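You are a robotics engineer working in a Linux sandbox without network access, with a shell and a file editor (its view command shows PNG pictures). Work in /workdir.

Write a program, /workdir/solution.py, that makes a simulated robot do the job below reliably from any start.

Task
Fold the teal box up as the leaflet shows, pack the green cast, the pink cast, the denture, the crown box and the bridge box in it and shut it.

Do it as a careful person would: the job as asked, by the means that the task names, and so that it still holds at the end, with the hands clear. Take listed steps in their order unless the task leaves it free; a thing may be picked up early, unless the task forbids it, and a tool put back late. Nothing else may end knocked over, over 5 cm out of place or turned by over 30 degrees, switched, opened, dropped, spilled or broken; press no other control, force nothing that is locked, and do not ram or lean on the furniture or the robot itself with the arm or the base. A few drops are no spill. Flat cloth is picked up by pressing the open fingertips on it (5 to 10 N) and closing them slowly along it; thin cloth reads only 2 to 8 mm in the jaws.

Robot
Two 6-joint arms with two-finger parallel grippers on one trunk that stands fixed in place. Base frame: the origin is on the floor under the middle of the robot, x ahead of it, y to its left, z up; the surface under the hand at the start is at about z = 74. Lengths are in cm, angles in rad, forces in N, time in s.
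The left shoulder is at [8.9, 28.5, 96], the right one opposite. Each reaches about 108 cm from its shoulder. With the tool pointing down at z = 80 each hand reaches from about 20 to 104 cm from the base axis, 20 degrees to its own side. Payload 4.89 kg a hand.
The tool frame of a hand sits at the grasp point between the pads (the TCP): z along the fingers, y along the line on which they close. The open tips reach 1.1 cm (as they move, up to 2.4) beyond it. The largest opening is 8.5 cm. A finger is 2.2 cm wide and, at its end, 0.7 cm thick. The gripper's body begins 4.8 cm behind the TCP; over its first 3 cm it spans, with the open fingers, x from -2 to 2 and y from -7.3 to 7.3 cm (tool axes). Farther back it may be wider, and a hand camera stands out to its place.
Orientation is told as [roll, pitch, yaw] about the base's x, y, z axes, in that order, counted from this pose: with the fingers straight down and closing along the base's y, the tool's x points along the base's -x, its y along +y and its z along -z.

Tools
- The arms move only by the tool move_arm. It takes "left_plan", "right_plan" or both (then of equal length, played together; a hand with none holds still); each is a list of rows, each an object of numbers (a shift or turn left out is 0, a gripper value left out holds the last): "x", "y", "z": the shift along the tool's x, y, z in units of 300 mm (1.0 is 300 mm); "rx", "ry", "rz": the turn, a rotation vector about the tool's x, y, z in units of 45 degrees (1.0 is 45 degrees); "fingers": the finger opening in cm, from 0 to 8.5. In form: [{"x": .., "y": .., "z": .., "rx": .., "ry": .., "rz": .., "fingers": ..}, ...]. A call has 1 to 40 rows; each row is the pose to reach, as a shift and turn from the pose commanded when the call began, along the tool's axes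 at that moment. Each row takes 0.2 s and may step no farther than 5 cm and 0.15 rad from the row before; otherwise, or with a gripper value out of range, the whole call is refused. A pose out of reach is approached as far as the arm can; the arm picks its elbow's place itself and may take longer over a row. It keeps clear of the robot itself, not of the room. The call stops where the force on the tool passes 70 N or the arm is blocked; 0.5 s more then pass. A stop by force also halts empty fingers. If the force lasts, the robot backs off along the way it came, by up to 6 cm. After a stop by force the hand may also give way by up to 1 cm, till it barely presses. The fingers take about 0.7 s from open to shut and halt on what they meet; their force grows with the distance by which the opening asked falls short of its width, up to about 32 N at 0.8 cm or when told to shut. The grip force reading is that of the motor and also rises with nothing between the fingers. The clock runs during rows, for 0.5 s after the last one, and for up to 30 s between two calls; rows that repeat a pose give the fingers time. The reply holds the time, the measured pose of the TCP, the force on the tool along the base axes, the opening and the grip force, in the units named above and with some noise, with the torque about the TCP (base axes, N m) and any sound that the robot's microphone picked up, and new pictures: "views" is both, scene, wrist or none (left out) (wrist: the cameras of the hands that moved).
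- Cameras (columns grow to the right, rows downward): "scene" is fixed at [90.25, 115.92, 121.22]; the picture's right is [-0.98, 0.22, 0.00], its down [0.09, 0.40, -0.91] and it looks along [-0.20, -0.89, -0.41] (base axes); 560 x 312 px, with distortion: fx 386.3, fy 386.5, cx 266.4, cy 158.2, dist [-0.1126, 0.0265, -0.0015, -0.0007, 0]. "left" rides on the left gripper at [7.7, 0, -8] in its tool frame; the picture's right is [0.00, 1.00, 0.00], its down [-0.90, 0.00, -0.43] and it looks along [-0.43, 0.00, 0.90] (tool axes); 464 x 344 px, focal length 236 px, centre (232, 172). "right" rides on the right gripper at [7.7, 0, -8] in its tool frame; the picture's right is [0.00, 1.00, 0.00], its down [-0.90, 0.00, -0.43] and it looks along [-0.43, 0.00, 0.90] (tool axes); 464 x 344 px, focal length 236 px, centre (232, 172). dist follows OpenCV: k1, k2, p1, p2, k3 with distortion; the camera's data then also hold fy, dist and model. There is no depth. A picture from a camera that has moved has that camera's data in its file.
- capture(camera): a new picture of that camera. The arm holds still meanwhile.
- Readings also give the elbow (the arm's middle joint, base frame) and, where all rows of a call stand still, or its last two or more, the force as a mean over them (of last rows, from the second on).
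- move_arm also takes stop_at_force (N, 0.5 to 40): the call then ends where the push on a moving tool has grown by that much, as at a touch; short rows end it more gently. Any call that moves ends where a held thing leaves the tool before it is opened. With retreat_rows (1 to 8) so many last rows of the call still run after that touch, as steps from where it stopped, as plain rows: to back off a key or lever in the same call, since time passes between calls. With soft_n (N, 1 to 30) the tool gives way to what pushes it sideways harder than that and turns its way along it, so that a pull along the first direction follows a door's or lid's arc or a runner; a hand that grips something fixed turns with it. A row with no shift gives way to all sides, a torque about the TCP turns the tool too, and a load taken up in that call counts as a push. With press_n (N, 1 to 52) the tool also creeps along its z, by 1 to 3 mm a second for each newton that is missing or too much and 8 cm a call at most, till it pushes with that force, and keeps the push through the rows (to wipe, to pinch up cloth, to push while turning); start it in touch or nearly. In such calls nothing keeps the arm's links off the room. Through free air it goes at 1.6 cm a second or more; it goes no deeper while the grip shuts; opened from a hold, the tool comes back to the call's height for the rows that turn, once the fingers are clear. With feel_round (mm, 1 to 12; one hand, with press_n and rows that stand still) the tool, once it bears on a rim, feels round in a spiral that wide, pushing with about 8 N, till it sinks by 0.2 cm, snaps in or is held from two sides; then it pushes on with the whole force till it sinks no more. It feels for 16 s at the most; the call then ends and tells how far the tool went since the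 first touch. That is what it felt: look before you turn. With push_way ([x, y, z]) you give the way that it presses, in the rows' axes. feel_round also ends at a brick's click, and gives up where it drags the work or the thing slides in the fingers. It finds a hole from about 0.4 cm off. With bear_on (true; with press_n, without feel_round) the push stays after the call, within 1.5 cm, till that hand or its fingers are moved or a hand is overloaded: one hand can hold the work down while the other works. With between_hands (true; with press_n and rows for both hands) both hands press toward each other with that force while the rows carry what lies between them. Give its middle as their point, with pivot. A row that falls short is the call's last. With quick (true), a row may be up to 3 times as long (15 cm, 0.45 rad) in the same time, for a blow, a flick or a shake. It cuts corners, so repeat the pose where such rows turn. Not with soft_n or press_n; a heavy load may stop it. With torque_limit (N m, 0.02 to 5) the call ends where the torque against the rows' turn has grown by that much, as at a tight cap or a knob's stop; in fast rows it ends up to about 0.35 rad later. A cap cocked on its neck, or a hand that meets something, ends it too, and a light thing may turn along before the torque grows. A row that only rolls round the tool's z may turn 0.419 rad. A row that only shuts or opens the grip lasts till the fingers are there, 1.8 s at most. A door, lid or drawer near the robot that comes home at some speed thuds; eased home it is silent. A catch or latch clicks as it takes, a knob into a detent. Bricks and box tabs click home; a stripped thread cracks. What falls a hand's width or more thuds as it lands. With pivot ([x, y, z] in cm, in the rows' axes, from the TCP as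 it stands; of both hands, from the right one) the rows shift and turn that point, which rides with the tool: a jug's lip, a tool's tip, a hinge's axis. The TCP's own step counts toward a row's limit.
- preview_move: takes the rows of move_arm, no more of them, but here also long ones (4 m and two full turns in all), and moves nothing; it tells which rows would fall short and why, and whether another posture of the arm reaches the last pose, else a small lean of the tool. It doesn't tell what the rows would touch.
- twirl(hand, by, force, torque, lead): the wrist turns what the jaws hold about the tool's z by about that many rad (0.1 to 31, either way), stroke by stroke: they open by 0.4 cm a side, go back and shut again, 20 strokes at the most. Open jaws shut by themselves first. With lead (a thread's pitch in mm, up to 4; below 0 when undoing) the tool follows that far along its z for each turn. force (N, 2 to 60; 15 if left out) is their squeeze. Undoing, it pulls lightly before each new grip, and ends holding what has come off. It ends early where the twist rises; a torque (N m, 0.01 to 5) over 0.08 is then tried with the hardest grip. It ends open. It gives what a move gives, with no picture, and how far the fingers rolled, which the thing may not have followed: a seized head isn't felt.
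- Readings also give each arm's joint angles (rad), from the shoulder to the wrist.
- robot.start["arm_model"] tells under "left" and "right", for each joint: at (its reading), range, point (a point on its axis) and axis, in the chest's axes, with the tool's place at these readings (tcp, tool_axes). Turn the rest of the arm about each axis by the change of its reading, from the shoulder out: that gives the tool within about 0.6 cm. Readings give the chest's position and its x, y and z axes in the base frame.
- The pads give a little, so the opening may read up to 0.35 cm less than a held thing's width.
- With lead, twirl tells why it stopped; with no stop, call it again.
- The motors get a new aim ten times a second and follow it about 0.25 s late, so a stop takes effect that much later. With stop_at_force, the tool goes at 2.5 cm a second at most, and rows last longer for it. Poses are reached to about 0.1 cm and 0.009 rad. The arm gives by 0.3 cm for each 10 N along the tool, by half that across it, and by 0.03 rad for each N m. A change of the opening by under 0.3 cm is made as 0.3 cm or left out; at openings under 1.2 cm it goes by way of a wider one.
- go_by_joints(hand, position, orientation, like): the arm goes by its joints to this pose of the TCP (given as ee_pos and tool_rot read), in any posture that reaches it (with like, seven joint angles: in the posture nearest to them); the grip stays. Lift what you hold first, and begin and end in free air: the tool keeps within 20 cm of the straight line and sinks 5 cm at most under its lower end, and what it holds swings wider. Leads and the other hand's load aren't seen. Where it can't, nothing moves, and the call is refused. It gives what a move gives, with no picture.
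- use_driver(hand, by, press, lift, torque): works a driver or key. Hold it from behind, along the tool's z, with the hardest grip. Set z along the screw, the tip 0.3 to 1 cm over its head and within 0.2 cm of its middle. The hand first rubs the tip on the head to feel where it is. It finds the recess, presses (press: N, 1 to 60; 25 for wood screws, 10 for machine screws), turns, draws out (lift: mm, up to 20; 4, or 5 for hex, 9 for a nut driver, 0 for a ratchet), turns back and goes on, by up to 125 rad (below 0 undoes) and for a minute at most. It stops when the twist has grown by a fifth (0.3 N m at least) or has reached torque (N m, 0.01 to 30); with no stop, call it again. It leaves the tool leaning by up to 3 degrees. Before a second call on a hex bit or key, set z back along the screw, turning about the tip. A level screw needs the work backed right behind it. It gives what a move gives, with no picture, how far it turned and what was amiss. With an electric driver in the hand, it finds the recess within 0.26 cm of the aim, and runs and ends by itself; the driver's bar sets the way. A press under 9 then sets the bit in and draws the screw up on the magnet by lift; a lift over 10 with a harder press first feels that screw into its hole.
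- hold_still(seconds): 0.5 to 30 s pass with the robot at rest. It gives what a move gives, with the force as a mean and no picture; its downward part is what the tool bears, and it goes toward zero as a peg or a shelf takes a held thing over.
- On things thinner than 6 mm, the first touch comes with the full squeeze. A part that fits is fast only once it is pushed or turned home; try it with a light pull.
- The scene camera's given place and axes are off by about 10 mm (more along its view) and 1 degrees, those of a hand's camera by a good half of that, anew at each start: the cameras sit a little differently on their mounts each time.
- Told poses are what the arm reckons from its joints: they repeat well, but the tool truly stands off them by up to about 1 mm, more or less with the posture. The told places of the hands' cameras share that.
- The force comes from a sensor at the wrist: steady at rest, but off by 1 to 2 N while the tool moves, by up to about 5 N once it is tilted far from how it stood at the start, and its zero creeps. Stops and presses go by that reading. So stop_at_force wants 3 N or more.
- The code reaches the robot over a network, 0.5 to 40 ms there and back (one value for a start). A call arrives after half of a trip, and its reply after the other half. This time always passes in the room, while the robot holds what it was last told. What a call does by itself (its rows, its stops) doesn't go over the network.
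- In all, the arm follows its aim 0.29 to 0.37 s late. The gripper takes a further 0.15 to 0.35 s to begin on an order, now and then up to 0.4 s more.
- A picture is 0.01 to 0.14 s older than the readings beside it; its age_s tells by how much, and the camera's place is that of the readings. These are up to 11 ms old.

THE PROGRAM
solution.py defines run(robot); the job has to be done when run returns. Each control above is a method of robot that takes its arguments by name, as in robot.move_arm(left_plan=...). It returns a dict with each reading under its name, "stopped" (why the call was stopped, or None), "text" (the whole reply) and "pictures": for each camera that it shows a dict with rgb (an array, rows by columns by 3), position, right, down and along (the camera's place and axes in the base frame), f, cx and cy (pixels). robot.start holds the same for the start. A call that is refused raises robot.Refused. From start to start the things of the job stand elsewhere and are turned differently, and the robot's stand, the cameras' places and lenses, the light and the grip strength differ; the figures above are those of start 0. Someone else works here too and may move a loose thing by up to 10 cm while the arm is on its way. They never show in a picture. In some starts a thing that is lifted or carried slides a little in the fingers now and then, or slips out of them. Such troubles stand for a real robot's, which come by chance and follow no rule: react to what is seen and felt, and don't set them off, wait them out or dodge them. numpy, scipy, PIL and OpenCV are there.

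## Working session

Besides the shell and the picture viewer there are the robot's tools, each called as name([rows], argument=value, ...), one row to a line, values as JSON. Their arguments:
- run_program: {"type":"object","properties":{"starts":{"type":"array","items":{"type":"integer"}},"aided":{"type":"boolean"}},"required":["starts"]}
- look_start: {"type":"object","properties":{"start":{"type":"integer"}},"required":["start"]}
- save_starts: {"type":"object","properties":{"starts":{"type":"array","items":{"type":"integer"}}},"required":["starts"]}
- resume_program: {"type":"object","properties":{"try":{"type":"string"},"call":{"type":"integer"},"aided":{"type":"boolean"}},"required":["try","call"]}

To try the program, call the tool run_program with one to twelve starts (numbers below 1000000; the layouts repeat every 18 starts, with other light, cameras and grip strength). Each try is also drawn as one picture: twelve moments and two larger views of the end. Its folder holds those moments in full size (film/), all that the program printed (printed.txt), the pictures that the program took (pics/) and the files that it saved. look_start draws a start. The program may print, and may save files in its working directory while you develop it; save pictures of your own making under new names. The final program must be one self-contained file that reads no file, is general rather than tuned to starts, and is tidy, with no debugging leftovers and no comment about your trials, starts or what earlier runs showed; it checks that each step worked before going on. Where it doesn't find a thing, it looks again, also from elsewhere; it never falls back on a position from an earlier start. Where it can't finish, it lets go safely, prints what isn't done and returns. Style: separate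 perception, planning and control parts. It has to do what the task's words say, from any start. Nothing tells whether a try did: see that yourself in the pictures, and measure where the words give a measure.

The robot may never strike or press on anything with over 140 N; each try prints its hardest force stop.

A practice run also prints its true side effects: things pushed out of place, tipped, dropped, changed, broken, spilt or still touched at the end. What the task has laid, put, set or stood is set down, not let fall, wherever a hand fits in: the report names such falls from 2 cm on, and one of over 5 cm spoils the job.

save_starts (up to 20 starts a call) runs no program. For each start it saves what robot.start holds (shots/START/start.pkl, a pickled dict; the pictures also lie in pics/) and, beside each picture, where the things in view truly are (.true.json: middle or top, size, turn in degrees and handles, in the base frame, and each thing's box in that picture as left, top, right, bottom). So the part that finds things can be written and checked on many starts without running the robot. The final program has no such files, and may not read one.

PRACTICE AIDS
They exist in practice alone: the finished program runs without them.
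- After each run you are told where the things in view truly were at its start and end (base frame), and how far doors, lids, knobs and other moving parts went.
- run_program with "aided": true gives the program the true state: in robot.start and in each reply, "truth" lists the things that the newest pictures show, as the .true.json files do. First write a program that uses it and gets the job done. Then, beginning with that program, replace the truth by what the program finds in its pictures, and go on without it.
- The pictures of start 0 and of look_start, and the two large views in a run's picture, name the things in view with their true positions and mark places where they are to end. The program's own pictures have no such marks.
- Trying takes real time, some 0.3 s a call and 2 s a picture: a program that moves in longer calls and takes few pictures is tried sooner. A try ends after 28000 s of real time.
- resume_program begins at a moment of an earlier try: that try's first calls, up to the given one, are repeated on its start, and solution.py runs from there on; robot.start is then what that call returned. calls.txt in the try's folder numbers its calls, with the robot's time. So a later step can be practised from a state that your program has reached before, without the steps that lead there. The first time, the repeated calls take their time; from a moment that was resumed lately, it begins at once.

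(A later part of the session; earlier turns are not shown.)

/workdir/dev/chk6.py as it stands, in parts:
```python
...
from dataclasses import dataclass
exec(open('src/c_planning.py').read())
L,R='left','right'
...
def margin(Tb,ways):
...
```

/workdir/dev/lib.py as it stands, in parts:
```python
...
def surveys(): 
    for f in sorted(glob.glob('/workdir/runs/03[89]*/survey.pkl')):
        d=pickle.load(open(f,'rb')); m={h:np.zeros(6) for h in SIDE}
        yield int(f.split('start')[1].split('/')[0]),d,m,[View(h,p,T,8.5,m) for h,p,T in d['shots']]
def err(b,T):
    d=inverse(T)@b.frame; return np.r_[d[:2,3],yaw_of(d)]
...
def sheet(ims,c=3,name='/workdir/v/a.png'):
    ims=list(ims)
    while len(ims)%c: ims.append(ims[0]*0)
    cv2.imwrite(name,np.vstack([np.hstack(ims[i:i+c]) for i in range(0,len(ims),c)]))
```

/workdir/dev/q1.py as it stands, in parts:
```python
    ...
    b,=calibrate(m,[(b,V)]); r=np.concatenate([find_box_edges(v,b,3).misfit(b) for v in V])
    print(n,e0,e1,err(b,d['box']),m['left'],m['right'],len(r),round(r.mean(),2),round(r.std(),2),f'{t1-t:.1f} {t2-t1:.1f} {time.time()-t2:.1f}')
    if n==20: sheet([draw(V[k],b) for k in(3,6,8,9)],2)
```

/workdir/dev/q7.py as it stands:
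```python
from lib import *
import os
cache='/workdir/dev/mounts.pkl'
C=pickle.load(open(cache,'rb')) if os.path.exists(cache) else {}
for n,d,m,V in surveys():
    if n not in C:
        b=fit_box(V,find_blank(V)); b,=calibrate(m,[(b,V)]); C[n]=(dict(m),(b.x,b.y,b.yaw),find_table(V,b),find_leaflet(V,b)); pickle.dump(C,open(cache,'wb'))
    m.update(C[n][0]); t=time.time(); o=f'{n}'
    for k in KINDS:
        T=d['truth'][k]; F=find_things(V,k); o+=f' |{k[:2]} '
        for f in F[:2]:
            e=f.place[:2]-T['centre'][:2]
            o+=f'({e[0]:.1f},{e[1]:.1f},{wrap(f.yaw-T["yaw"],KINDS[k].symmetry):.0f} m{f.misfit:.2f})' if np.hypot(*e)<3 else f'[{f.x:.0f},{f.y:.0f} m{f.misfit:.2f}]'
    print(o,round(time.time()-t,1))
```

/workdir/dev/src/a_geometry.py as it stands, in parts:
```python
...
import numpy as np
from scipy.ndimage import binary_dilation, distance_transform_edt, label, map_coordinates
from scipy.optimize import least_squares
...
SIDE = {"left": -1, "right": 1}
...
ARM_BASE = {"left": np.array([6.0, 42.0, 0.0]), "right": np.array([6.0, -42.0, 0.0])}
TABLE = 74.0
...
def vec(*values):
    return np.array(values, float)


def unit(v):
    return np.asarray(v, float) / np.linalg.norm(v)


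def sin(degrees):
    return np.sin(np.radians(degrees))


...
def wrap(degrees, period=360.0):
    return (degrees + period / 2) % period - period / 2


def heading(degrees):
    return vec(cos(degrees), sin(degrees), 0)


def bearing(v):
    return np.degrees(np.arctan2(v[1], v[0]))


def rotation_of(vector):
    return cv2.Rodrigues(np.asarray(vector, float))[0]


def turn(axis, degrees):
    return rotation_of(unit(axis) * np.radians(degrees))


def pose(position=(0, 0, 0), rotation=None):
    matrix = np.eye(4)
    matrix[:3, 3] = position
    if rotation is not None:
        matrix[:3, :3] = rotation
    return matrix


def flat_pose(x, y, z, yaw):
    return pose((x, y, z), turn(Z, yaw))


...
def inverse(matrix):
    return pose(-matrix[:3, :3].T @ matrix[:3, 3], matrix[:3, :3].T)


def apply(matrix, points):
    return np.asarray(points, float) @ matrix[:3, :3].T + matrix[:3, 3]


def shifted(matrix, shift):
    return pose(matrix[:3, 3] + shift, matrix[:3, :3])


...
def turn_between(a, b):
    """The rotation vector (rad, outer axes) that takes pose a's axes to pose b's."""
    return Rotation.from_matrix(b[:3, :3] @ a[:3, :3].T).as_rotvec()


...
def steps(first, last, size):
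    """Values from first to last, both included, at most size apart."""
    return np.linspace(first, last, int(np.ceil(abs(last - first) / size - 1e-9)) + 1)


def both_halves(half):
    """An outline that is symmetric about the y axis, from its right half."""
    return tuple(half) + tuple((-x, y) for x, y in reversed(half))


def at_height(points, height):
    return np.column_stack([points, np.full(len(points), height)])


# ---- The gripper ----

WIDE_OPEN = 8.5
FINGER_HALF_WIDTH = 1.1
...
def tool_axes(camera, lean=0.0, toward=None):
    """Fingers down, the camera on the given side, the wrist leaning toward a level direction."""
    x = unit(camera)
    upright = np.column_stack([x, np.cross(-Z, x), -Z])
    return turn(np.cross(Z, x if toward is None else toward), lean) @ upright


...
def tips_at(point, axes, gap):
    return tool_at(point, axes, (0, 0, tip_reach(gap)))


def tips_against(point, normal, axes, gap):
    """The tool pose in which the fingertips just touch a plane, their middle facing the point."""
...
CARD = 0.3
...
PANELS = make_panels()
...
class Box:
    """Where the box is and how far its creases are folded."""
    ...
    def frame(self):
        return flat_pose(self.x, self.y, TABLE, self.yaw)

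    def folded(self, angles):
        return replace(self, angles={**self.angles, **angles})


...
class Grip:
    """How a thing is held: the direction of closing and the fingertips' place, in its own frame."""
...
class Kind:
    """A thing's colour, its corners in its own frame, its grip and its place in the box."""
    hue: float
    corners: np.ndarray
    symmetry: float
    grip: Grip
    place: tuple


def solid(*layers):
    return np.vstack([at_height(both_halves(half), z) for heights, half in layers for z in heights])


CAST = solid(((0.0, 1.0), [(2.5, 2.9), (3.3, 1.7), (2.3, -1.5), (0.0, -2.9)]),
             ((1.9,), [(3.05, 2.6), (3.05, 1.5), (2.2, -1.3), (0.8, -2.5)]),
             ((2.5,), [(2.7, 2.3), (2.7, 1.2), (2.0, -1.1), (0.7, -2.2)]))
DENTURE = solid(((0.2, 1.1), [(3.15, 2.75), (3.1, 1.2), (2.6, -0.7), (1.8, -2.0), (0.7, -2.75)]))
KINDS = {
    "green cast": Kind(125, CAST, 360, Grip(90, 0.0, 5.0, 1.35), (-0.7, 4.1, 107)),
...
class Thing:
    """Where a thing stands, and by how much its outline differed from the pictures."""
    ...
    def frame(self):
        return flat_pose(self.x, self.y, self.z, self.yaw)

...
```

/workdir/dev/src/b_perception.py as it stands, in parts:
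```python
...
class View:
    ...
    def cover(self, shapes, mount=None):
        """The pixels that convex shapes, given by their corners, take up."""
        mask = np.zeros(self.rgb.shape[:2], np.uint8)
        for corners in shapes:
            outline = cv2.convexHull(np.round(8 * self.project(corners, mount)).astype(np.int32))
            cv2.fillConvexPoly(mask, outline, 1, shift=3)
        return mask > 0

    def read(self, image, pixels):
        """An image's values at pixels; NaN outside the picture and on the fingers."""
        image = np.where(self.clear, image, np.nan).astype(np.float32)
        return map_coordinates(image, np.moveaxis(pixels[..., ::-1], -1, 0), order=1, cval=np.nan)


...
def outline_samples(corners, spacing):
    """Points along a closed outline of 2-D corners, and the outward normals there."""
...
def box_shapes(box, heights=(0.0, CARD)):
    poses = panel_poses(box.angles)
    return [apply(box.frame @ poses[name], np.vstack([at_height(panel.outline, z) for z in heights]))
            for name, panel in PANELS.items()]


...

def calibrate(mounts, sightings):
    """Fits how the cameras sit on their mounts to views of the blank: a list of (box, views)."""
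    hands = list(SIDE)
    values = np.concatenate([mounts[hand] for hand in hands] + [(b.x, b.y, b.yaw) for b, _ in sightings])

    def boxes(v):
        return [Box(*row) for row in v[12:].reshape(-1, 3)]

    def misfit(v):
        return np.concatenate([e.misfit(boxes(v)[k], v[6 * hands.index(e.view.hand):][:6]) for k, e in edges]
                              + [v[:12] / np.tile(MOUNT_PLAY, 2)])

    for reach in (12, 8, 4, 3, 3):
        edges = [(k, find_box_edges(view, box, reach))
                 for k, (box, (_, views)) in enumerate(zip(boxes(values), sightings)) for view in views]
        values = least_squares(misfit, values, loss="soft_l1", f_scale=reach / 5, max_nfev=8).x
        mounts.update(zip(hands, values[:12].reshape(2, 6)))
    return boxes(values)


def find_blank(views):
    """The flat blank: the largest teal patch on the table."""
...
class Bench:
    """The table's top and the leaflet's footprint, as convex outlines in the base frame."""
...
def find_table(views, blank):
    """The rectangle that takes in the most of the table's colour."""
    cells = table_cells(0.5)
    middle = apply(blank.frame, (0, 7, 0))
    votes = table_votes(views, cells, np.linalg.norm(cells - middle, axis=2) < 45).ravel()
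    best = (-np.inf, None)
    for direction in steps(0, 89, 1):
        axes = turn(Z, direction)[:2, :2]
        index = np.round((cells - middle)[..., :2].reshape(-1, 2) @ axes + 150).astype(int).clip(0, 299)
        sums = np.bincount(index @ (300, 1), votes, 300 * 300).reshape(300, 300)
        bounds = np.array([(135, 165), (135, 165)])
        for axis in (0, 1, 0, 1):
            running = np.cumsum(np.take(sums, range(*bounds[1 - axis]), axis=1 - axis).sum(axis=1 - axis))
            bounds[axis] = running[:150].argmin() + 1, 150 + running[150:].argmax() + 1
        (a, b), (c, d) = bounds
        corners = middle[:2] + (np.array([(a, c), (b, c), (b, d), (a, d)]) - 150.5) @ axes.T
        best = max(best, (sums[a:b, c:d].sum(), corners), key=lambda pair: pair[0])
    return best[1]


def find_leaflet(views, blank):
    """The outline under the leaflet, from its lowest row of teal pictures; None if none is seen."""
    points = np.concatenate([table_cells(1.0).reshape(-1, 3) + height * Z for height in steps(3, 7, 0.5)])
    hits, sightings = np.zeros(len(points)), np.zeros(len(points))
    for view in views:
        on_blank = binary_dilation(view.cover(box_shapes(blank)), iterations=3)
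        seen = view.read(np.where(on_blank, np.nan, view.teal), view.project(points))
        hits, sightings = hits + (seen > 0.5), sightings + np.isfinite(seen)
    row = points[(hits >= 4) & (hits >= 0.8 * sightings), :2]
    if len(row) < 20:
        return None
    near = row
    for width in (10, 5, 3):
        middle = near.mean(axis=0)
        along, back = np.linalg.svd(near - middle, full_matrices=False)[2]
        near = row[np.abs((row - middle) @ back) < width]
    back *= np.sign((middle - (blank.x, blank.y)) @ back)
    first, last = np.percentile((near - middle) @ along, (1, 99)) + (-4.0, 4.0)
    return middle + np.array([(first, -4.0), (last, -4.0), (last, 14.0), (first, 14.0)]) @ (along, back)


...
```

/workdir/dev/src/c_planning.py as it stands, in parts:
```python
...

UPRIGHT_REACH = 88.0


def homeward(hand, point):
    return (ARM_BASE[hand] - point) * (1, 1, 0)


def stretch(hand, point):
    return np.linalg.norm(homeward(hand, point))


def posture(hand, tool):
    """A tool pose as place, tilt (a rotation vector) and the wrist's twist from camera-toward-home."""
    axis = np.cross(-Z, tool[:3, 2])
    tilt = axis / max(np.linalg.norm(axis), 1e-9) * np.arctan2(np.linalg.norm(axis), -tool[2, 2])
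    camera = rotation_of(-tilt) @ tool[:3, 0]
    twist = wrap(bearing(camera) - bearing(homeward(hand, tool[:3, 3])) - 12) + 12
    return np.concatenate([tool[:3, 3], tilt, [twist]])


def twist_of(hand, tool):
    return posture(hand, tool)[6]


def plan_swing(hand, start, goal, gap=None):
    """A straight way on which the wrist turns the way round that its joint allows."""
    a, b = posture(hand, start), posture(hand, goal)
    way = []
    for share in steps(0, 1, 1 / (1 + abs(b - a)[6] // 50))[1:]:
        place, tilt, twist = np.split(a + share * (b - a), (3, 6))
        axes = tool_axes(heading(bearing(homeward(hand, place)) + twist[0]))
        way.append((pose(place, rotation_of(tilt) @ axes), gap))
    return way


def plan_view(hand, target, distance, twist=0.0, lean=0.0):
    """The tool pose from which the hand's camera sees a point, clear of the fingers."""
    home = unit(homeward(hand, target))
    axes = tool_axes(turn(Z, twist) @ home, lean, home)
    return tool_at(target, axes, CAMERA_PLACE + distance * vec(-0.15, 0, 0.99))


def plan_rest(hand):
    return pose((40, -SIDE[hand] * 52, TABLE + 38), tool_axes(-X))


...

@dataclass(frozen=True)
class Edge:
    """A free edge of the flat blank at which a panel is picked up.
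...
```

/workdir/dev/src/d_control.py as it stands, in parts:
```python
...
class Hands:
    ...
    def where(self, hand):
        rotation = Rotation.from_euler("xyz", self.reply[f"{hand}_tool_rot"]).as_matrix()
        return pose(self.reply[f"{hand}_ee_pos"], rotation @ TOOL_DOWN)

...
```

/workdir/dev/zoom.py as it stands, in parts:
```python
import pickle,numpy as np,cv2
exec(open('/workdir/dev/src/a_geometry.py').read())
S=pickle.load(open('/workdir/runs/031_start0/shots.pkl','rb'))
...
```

```bash
cd /workdir/dev && python3 - <<'E'
a=open('src/a_geometry.py').read()
a=a.replace('''    """A thing's colour, its corners in its own frame, its grip and its place in the box."""
    hue: float
    corners: np.ndarray
    symmetry: float
    grip: Grip
''','''    """A thing's colour, corners and grips, and its place in the box, which suits the first grip."""
    hue: float
    corners: np.ndarray
    symmetry: int
    grips: tuple
''')
i=a.index('KINDS = {'); j=a.index('@dataclass(frozen=True)\nclass Thing')
a=a[:i]+'''CAST_GRIPS = (Grip(90, 0.0, 5.0, 1.35), Grip(0, 1.2, 6.6, 0.6))
KINDS = {
    "green cast": Kind(125, CAST, 360, CAST_GRIPS, (-0.7, 4.1, 107)),
    "pink cast": Kind(27, CAST, 360, CAST_GRIPS, (4.7, 2.6, -31)),
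    "denture": Kind(-12, DENTURE, 360, (Grip(0, 1.2, 6.25, 0.9), Grip(90, 0.0, 5.5, 0.5)), (-2.5, -3.4, 178)),
    "crown box": Kind(-12, solid(((0.0, 2.2), [(2.1, 2.1), (2.1, -2.1)])), 90,
                      (Grip(0, 0.0, 4.2, 1.1),), (-6.3, 1.6, 90)),
    "bridge box": Kind(238, solid(((0.0, 2.2), [(2.9, 1.9), (2.9, -1.9)])), 180,
                       (Grip(90, 0.0, 3.8, 1.1), Grip(0, 0.0, 5.8, 0.6)), (4.4, -3.3, -89)),
}


'''+a[j:]
a=a.replace('''# ---- The gripper ----
''','''def hull(points):
    """The convex outline round points, seen from above; it runs anticlockwise."""
    return cv2.convexHull(np.asarray(points, np.float32)[:, :2].copy())[:, 0].astype(float)


def clearance(outline, points):
    """How far points lie outside a convex outline, seen from above; negative inside."""
    sides = np.roll(outline, -1, axis=0) - outline
    offsets = np.asarray(points, float)[..., None, :2] - outline
    depth = ((offsets[..., 0] * sides[:, 1] - offsets[..., 1] * sides[:, 0]) / np.hypot(*sides.T)).max(axis=-1)
    shares = np.clip((offsets * sides).sum(axis=-1) / (sides ** 2).sum(axis=1), 0, 1)
    return np.where(depth > 0, np.linalg.norm(offsets - shares[..., None] * sides, axis=-1).min(axis=-1), depth)


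def excess(values, limit):
    return np.maximum(np.asarray(values) - limit, 0)


# ---- The gripper ----
''')
open('src/a_geometry.py','w').write(a)

b=open('src/b_perception.py').read()
b=b.replace("    return best[1]\n","    return hull(best[1])\n")
b=b.replace('''+ (-4.0, 4.0)
    return middle + np.array([(first, -4.0), (last, -4.0), (last, 14.0), (first, 14.0)]) @ (along, back)''','''+ (-5.5, 5.5)
    return hull(middle + np.array([(first, -3.5), (last, -3.5), (last, 16), (first, 16)]) @ (along, back))''')
b=b.replace('''def calibrate(mounts, sightings):''','''def search_angle(views, box, name, angles):
    """The box with one crease at the angle at which its outline covers the teal pixels best."""
    def agreement(angle):
        shapes = box_shapes(box.folded({name: angle}))
        return sum((2.0 * view.teal[view.cover(shapes) & view.clear] - 1).sum() for view in views)

    return box.folded({name: max(angles, key=agreement)})


def calibrate(mounts, sightings):''')
open('src/b_perception.py','w').write(b)

c=open('src/c_planning.py').read()
c=c.replace('''UPRIGHT_REACH = 88.0
''','''UPRIGHT_REACH = 87.0
TRAVEL_HEIGHT = TABLE + 27
TWIST_RANGE = {"left": (-153, 182), "right": (-181, 150)}
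''')
c=c.replace('''    twist = wrap(bearing(camera) - bearing(homeward(hand, tool[:3, 3])) - 12) + 12
''','''    middle = np.mean(TWIST_RANGE[hand])
    twist = wrap(bearing(camera) - bearing(homeward(hand, tool[:3, 3])) - middle) + middle
''')
c=c.replace('''def twist_of(hand, tool):
    return posture(hand, tool)[6]
''','''def twist_room(hand, tool):
    """How far the wrist is from the nearer end of its turn."""
    (least, most), twist = TWIST_RANGE[hand], posture(hand, tool)[6]
    return min(twist - least, most - twist)
''')
c=c.replace('''def plan_view(hand''','''def plan_travel(hand, start, goal, gap=None):
    """A way to a pose that passes over whatever stands on the table."""
    def lifted(tool):
        home, rise = homeward(hand, tool[:3, 3]), excess(TRAVEL_HEIGHT, tool[2, 3])
        return shifted(tool, rise * Z + unit(home) * min(rise, excess(np.linalg.norm(home), 80)))

    if np.linalg.norm((goal - start)[:2, 3]) < 12 and np.linalg.norm(turn_between(start, goal)) < 0.5:
        return [(goal, gap)]
    return [(lifted(start), None)] + plan_swing(hand, lifted(start), lifted(goal), gap) + [(goal, gap)]


def plan_view(hand''')
c=c.replace('''def plan_rest(hand):''','''def plan_scan(hand, aside=0.0):
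    """Views of the part of the table that lies before a hand; another aside gives other views."""
    looks = {"right": ((42, -5, 52, -35, 0), (66, -22, 50, -15, 5), (92, -5, 58, -15, 32)),
             "left": ((58, 25, 52, 15, 0), (85, 35, 50, 0, 12), (106, 55, 50, 0, 32))}[hand]
    return [plan_view(hand, vec(x - 4 * abs(aside), y + 10 * aside, TABLE), distance, twist + 50 * aside, lean)
            for x, y, distance, twist, lean in looks]


def plan_blank_views(hand, blank):
    """Two views of the whole blank, with the camera turned about."""
    middle = apply(blank.frame, (0, 5, 0))
    lean = np.interp(stretch(hand, middle), (60, 85, 110), (0, 22, 42))
    return [plan_view(hand, middle, 48, twist, lean) for twist in (-80, 70)]


def plan_rest(hand):''')
c+='''

# ---- Where to work, and how to get the blank there ----

BLANK_MIDDLE = vec(0, 6.8, 0)
BLANK_OUTLINE = hull([corner for panel in PANELS.values() for corner in panel.outline])
BLANK_RIM = at_height(outline_samples(BLANK_OUTLINE, 3.0)[0], 0.0)
SCOOP_SITES = at_height(both_halves([(16, -5.5), (16, 5.5), (3.5, -20.5)]) + ((-14.5, 20), (-14.5, 26)), 0.0)
HAND_ROOM = at_height([(33, -4), (31, 6), (27, 13), (9, 39), (-3, 42)], 0.0)


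def spread(poses, points):
    """Points of the box frame in the base frame, for each row (x, y, yaw) of poses."""
    poses = np.asarray(poses, float)[..., None, :]
    moved = (points[:, :2] @ (1, 1j)) * np.exp(1j * np.radians(poses[..., 2])) + poses[..., :2] @ (1, 1j)
    return np.stack([moved.real, moved.imag], axis=-1)


def grid_of(*axes):
    return np.stack(np.meshgrid(*axes), axis=-1).reshape(-1, len(axes))


def choose_work_place(bench):
    """The place at which both hands reach all creases, on the table and clear of the leaflet."""
    poses = grid_of(steps(44, 64, 1), steps(-10, 24, 1), steps(-78, -42, 2))

    def distance(hand, x, y):
        return np.linalg.norm(spread(poses, np.array([(x, y)]))[:, 0] - ARM_BASE[hand][:2], axis=1)

    cost = (excess(distance("left", -3.5, 35), 77) ** 3 + excess(distance("right", 20, -3), 62) ** 3
            + excess(37, distance("left", -25, 0)) ** 3
            + 6 * excess(clearance(bench.top, spread(poses, SCOOP_SITES)).max(axis=1), -1.5) ** 2
            + 10 * excess(2, clearance(bench.leaflet, spread(poses, np.vstack([BLANK_RIM, HAND_ROOM]))).min(axis=1)) ** 2
            + 0.01 * ((poses - (53, 5, -62)) ** 2).sum(axis=1))
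    return Box(*poses[cost.argmin()])


def blank_at(middle, yaw):
    x, y, _ = middle - turn(Z, yaw) @ BLANK_MIDDLE
    return Box(x, y, yaw)


def blank_between(a, b, share):
    """The blank part of the way from one place to another, turning about its middle."""
    first, last = apply(a.frame, BLANK_MIDDLE), apply(b.frame, BLANK_MIDDLE)
    return blank_at(first + share * (last - first), a.yaw + share * wrap(b.yaw - a.yaw))


def blank_sweep(route):
    return [blank_between(a, b, share) for a, b in zip(route, route[1:]) for share in steps(0, 1, 0.1)]


def plan_blank_route(blank, goal, bench):
    """Places for the blank: it is slid to where it has room, turned there and slid to its goal."""
    def route(middle):
        return [blank, blank_at(middle, blank.yaw), blank_at(middle, goal.yaw), goal]

    def cost(middle):
        poses = np.array([(box.x, box.y, box.yaw) for box in blank_sweep(route(middle))])
        rim, middles = spread(poses, BLANK_RIM), spread(poses, BLANK_MIDDLE[None])[:, 0]
        return (20 * (excess(2, clearance(bench.leaflet, rim).min(axis=1)) ** 2).sum()
                + 0.05 * (excess(clearance(bench.top, rim).max(axis=1), 2) ** 2).sum()
                + 20 * (excess(clearance(bench.top, middles), -14) ** 2).sum()
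                + np.linalg.norm(np.diff(middles, axis=0), axis=1).sum()
                + 0.1 * np.linalg.norm(middle - target) + excess(stretch("right", middle), 86) ** 2)

    target = apply(goal.frame, BLANK_MIDDLE)
    return route(min(target + at_height(grid_of(steps(-12, 15, 3), steps(-9, 21, 3)), 0.0), key=cost))


def plan_press_points(blank, goal):
    """Where the hands press on the blank to slide it: both, if both reach, else the nearer one."""
    halfway = blank_between(blank, goal, 0.5)
    middle = apply(halfway.frame, (0, 3, 0))
    home = unit(sum(unit(homeward(hand, middle)) for hand in SIDE))

    def pressing(hand, sideways):
        outward = SIDE[hand] * np.cross(Z, home)
        axes = tool_axes(unit(homeward(hand, middle)), 1.0 * sideways, outward)
        return inverse(halfway.frame) @ tips_against(middle + sideways * outward + CARD * Z, Z, axes, 4.0), 4.0

    both = {hand: pressing(hand, 11.0) for hand in SIDE}
    if all(stretch(hand, (box.frame @ both[hand][0])[:3, 3]) < 82 for hand in SIDE for box in (blank, goal)):
        return both
    nearer = min(SIDE, key=lambda hand: stretch(hand, middle))
    return {nearer: pressing(nearer, 0.0)}


# ---- Carrying things ----

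THING_RADIUS = 3.7
TILTED_REACH = 104.0


@dataclass(frozen=True)
class Obstacle:
    """What a carried thing has to pass over, if it comes nearer to it than the margin."""
    outline: np.ndarray
    height: float
    margin: float


def box_obstacles(box):
    if not box.angles:
        return [Obstacle(hull(apply(box.frame, BLANK_RIM)), CARD, 6.0)]
    body, lid = (hull(apply(box.frame, at_height(both_halves([(x, near), (x, far)]), 0.0)))
                 for x, near, far in ((9.8, -8.3, 14), (13, 17, 33)))
    return [Obstacle(body, 5.9, 7.0), Obstacle(lid, 23.0, 10.5)]


def list_obstacles(box, bench, others):
    return (box_obstacles(box) + [Obstacle(bench.leaflet, 45.0, 5.0)]
            + [Obstacle(hull(thing.corners), 2.6, 6.5) for thing in others])


def work_clearance(points, route):
    """How far points keep from where the blank is going to be and from the hands that fold it."""
    room = hull(apply(route[-1].frame, np.vstack([BLANK_RIM * 1.15, at_height([(25, -3), (25, 3)], 0.0)])))
    return np.min([clearance(room, points)]
                  + [clearance(hull(apply(box.frame, BLANK_RIM)), points) for box in blank_sweep(route)], axis=0)


def is_well_placed(thing, route):
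    """Whether a thing can wait where it is till the right hand packs it."""
    return work_clearance(thing.place, route) > THING_RADIUS + 1 and stretch("right", thing.place) < UPRIGHT_REACH - 4


def choose_spot(hand, route, bench, others):
    """A free spot near the work place, in reach of this hand and of the right one."""
    spots = at_height(grid_of(steps(25, 110, 1.5), steps(-60, 60, 1.5)), TABLE)
    spots = spots[clearance(bench.top, spots) < -THING_RADIUS]
    stretches = {side: np.linalg.norm(homeward(side, spots), axis=1) for side in SIDE}
    lacks = [excess(clearance(bench.top, spots), -6), excess(8, clearance(bench.leaflet, spots)),
             2 * excess(THING_RADIUS + 2.5, work_clearance(spots, route)),
             excess(stretches["right"], UPRIGHT_REACH - 7), excess(38, stretches["right"]),
             2 * excess(stretches[hand], TILTED_REACH - 3)]
    lacks += [excess(11, np.linalg.norm(spots - thing.place, axis=1)) for thing in others]
    nearness = np.linalg.norm(spots - route[-1].frame[:3, 3], axis=1) + 0.5 * stretches[hand]
    return spots[(10 * np.sum(np.square(lacks), axis=0) + nearness).argmin()]


@dataclass(frozen=True)
class Transfer:
    """The tool poses at which a hand takes a thing and sets it down, and the thing's width there."""
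    hand: str
    take: np.ndarray
    leave: np.ndarray
    width: float


def crowding(tool, gap, others):
    """How far the open fingers would cut into other things, with a little room to spare."""
    fingers = apply(tool, at_height(grid_of((-1.1, 0, 1.1), (-gap / 2 - 1.3, -gap / 2, gap / 2, gap / 2 + 1.3)), 0))
    return sum(excess(0.3, clearance(hull(thing.corners), fingers).min()) for thing in others)


def plan_upright_transfer(hand, thing, goals, grips, others):
    """The easiest way to bring a thing to one of some frames with the fingers upright, or None."""
    options = []
    for grip in grips:
        for spin in range(0, 360, KINDS[thing.name].symmetry):
            for camera in (-90, 90):
                local = tips_at(vec(0, grip.offset, grip.height), tool_axes(heading(grip.across + camera)), grip.width)
                take = thing.frame @ flat_pose(0, 0, 0, spin) @ local
                for rank, goal in enumerate(goals):
                    room = min(twist_room(hand, take), twist_room(hand, goal @ local))
                    crowded = crowding(take, grip.width + 1.5, others)
                    if room > 0 and crowded < 0.6:
                        cost = 200 * crowded + 40 * (rank + grips.index(grip)) - min(room, 90)
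                        options.append((cost, Transfer(hand, take, goal @ local, grip.width)))
    return min(options, key=lambda option: option[0])[1] if options else None


def plan_tilted_transfer(hand, thing, spot):
    """The hand, stretched out with its camera on top, draws a far thing in."""
    farthest = max(stretch(hand, thing.place), stretch(hand, spot))
    lean = np.interp(farthest, (UPRIGHT_REACH, TILTED_REACH), (30, 52))
    short = min(excess(stretch(hand, thing.place), TILTED_REACH + 1), 1.5)

    def grasp(point):
        home = unit(homeward(hand, point))
        axes = tool_axes(turn(Z, -SIDE[hand] * 176) @ home, lean, home)
        return tips_at(point + (short - 0.4) * home + (0.4 + FINGER_HALF_WIDTH * sin(lean)) * Z, axes, 6.0)

    return Transfer(hand, grasp(thing.place), grasp(spot), 6.3)


def plan_carry(transfer, bench, obstacles):
    """A low way over the table from where a thing is taken to above where it is set down."""
    first, last = transfer.take[:3, 3], transfer.leave[:3, 3]
    shares = steps(0, 1, 1 / 15)[:, None]

    def track(via):
        points = np.vstack([first + shares * (via - first), via + shares[1:] * (last - via)])
        heights = np.max([np.where(clearance(o.outline, points) < o.margin, o.height, 0) for o in obstacles], axis=0)
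        return points, maximum_filter1d(heights, 3) + 1.5

    def cost(via):
        points, heights = track(via)
        lengths = np.linalg.norm(np.diff(points, axis=0), axis=1)
        risks = 1 + 0.05 * heights ** 2 + excess(clearance(bench.top, points), -6) ** 2
        return lengths @ risks[1:] + excess(stretch(transfer.hand, via), stretch(transfer.hand, first)) ** 2

    middle = (first + last) / 2
    points, heights = track(min(middle + at_height(grid_of(steps(-30, 30, 5), steps(-30, 30, 5)), 0.0), key=cost))
    travelled = np.cumsum(np.linalg.norm(np.diff(points, axis=0, prepend=points[:1]), axis=1))
    a, b = posture(transfer.hand, transfer.take), posture(transfer.hand, transfer.leave)
    floor = min(first[2], last[2])
    way = [tool_from_posture(transfer.hand, np.concatenate([point[:2], [floor + height], (a + share * (b - a))[3:]]))
           for point, height, share in zip(points, heights, travelled / max(travelled[-1], 1e-6))]
    return [(tool, None) for tool in way]
'''
c=c.replace('''def plan_swing(hand, start, goal, gap=None):
    """A straight way on which the wrist turns the way round that its joint allows."""
    a, b = posture(hand, start), posture(hand, goal)
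    way = []
    for share in steps(0, 1, 1 / (1 + abs(b - a)[6] // 50))[1:]:
        place, tilt, twist = np.split(a + share * (b - a), (3, 6))
        axes = tool_axes(heading(bearing(homeward(hand, place)) + twist[0]))
        way.append((pose(place, rotation_of(tilt) @ axes), gap))
    return way
''','''def plan_swing(hand, start, goal, gap=None):
    """A straight way on which the wrist turns the way round that its joint allows."""
    a, b = posture(hand, start), posture(hand, goal)
    return [(tool_from_posture(hand, a + share * (b - a)), gap)
            for share in steps(0, 1, 1 / (1 + abs(b - a)[6] // 50))[1:]]
''')
i=c.index('def posture(hand'); j=c.index('def twist_room')
c=c[:i]+'''def posture(hand, tool):
    """A tool pose as seven numbers: its place, its tilt and its twist, both counted from home.

    The tilt is a rotation vector; the twist is zero when the camera is on the side of the arm's base.
    """
    axes = turn(Z, -bearing(homeward(hand, tool[:3, 3]))) @ tool[:3, :3]
    axis = np.cross(-Z, axes[:, 2])
    tilt = axis / max(np.linalg.norm(axis), 1e-9) * np.arctan2(np.linalg.norm(axis), -axes[2, 2])
    middle = np.mean(TWIST_RANGE[hand])
    twist = wrap(bearing(rotation_of(-tilt) @ axes[:, 0]) - middle) + middle
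    return np.concatenate([tool[:3, 3], tilt, [twist]])


def tool_from_posture(hand, values):
    place, tilt, twist = values[:3], values[3:6], values[6]
    return pose(place, turn(Z, bearing(homeward(hand, place))) @ rotation_of(tilt) @ tool_axes(heading(twist)))


'''+c[j:]
open('src/c_planning.py','w').write(c)
a=open('src/a_geometry.py').read().replace('label, map_coordinates','label, map_coordinates, maximum_filter1d')
open('src/a_geometry.py','w').write(a)
E
rm mounts.pkl; python3 q7.py | cut -c1-200
cat > q9.py <<'E'
from lib import *
C=pickle.load(open('/workdir/dev/mounts.pkl','rb')); ims=[]
for n,d,m,V in surveys():
    b6=find_blank([V[k] for k in(0,1,2,5,6,7)]); b=Box(*C[n][1]); B=Bench(*C[n][2:]); t=time.time(); W=choose_work_place(B); t1=time.time(); R=plan_blank_route(b,W,B); t2=time.time()
    T={k:Thing(k,*d['truth'][k]['centre'][:2],74,d['truth'][k]['yaw']) for k in KINDS}
    im=np.full((450,400,3),255,np.uint8); px=lambda p:np.round((np.array(p)[...,:2]*(-1,-1)+(125,75))[...,::-1]*(3.1,3.9)*0+(np.array(p)[...,:2]*(-1,-1)+(130,72))[...,::-1]*3.3).astype(np.int32)
    def poly(p,c,cl=True): cv2.polylines(im,[px(p)],cl,c,1,cv2.LINE_AA)
    poly(B.top,(0,0,0)); poly(B.leaflet,(255,0,0))
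    for r in blank_sweep(R)[::2]: poly(apply(r.frame,BLANK_RIM),(200,200,200))
    poly(apply(b.frame,BLANK_RIM),(160,160,0)); poly(apply(W.frame,BLANK_RIM),(0,140,0))
    for t_ in T.values(): poly(hull(t_.corners),(200,150,255))
    for k in list(KINDS)[::-1]:
        if is_well_placed(T[k],R): continue
        h=min(SIDE,key=lambda h:stretch(h,T[k].place)) if stretch('right',T[k].place)>UPRIGHT_REACH else 'right'; O=[x for x in T.values() if x.name!=k]
        s=choose_spot(h,R,B,O); tr=plan_tilted_transfer(h,T[k],s); w=plan_carry(tr,B,list_obstacles(b,B,O))
        poly([p[0][:3,3] for p in w],(0,160,255),False); T[k]=replace(T[k],x=s[0],y=s[1])
    for t_ in T.values(): poly(hull(t_.corners),(0,0,200))
    print(n,err(b6,d['box']),W.x,W.y,W.yaw,'dL %.0f dR %.0f dn %.0f'%(stretch('left',apply(W.frame,(-3.5,35,0))),stretch('right',apply(W.frame,(20,-3,0))),stretch('left',apply(W.frame,(-25,0,0)))),'tab %.1f'%clearance(B.top,apply(W.frame,SCOOP_SITES)).max(),'leaf %.1f'%clearance(B.leaflet,apply(W.frame,np.vstack([BLANK_RIM,HAND_ROOM]))).min(),[round(stretch('left',T[k].place)) for k in list(KINDS)[:2]],f'{t1-t:.1f} {t2-t1:.1f} {time.time()-t2:.1f}')
    cv2.putText(im,str(n),(5,20),0,.7,(0,0,0),2); ims.append(im[:390])
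sheet(ims,4)
E
python3 q9.py
```

```text
18 |gr (0.0,0.1,-2 m0.23)[48,61 m1.29] |pi (0.0,-0.0,-1 m0.24)[135,99 m0.34] |de [142,93 m0.15](-0.1,-0.2,0 m0.17) |cr (0.0,-0.2,-2 m0.19) |br (-0.1,-0.0,0 m0.18) 0.4
20 |gr (0.2,0.1,-1 m0.24)[92,-38 m0.78] |pi (0.0,0.1,-2 m0.27)[135,99 m0.38] |de [135,100 m0.27](-0.0,0.1,1 m0.28) |cr (0.1,0.0,0 m0.24) |br (-0.0,-0.0,-1 m0.15) 0.4
37 |gr (0.1,0.2,-1 m0.29) |pi (0.1,0.2,-2 m0.25)[139,96 m0.28] |de (-0.1,-0.1,-0 m0.24)[139,97 m0.30] |cr (0.1,-0.2,-2 m0.12) |br (0.1,-0.1,0 m0.16) 0.4
39 |gr (0.0,-0.1,-2 m0.26) |pi (-0.0,0.3,-2 m0.25)[139,96 m0.28] |de [138,97 m0.21](-0.1,0.1,0 m0.23) |cr (-0.0,-0.1,-2 m0.12) |br (0.0,0.0,0 m0.17) 0.4
42 |gr (0.3,0.3,-2 m0.43)[78,94 m1.25] |pi [138,96 m0.36](0.2,0.4,2 m0.44) |de (0.0,0.0,0 m0.26)[140,97 m0.31] |cr (0.1,0.0,0 m0.13) |br (0.1,0.0,-0 m0.14) 0.4
43 |gr (-0.1,0.2,-3 m0.31)[101,-81 m0.77] |pi (0.1,0.5,-1 m0.29)[138,96 m0.33] |de [138,97 m0.27](-0.0,0.2,1 m0.29) |cr (-0.1,0.2,2 m0.18) |br (0.0,0.1,1 m0.19) 0.4
46 |gr (-0.1,0.2,-0 m0.30) |pi (-0.2,0.2,0 m0.26)[134,107 m0.39] |de (-0.2,0.1,1 m0.21)[141,100 m0.23] |cr (-0.1,0.1,-1 m0.12) |br (-0.1,0.1,-1 m0.16)[137,97 m1.35] 0.5
47 |gr (0.1,0.4,0 m0.27)[87,-74 m0.70] |pi (0.2,0.4,1 m0.24)[138,96 m0.29] |de (-0.0,0.1,-1 m0.24)[139,96 m0.28] |cr (0.1,0.1,2 m0.18) |br (0.0,0.0,-1 m0.15) 0.4
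51 |gr (-0.2,0.0,-0 m0.27)[93,-38 m1.22] |pi (0.3,0.3,2 m0.36)[138,95 m0.38] |de (-0.1,-0.0,0 m0.25)[139,96 m0.27] |cr (0.0,-0.2,0 m0.17) |br (0.0,-0.0,-0 m0.17) 0.4
52 |gr (0.1,0.3,2 m0.18)[31,55 m0.62] |pi (0.1,0.5,0 m0.22)[135,100 m0.36] |de [78,-5 m0.21][142,93 m0.25] |cr (0.1,0.2,-1 m0.20) |br (0.0,0.2,-2 m0.13) 0.4
18 [-0.65 -1.    1.24] 52.0 5.0 -62.0 dL 77 dR 60 dn 37 tab -2.0 leaf 4.1 [99, 95] 0.4 0.3 1.2
20 [-1.16 -0.33 -1.88] 52.0 4.0 -60.0 dL 77 dR 60 dn 37 tab -1.9 leaf 3.3 [100, 94] 0.5 0.3 1.2
37 [ 0.05 -0.75 -1.96] 54.0 0.0 -56.0 dL 78 dR 61 dn 40 tab -1.9 leaf 3.9 [101, 101] 0.5 0.3 1.2
39 [-0.18  0.99 -0.57] 53.0 -1.0 -60.0 dL 79 dR 59 dn 41 tab -0.4 leaf 1.7 [93, 101] 0.5 0.3 1.2
42 [-0.11 -1.15  1.55] 54.0 0.0 -56.0 dL 78 dR 61 dn 40 tab -1.7 leaf 9.1 [102, 100] 0.4 0.3 1.2
43 [-1.32 -0.08 -0.6 ] 54.0 0.0 -56.0 dL 78 dR 61 dn 40 tab -1.7 leaf 6.6 [101, 101] 0.4 0.3 1.2
46 [-0.33  0.98 -0.16] 52.0 13.0 -60.0 dL 75 dR 65 dn 34 tab -0.5 leaf -0.3 [94, 89] 0.5 0.3 1.3
47 [-1.01  0.26 -0.46] 54.0 0.0 -54.0 dL 77 dR 62 dn 40 tab -1.3 leaf 11.5 [89, 102] 0.5 0.3 1.3
51 [0.16 0.41 1.11] 54.0 -1.0 -54.0 dL 77 dR 62 dn 40 tab -1.5 leaf 6.2 [102, 102] 0.4 0.3 1.2
52 [0.44 0.03 1.71] 52.0 4.0 -60.0 dL 77 dR 60 dn 37 tab -2.0 leaf 6.9 [100, 98] 0.4 0.3 1.3
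```

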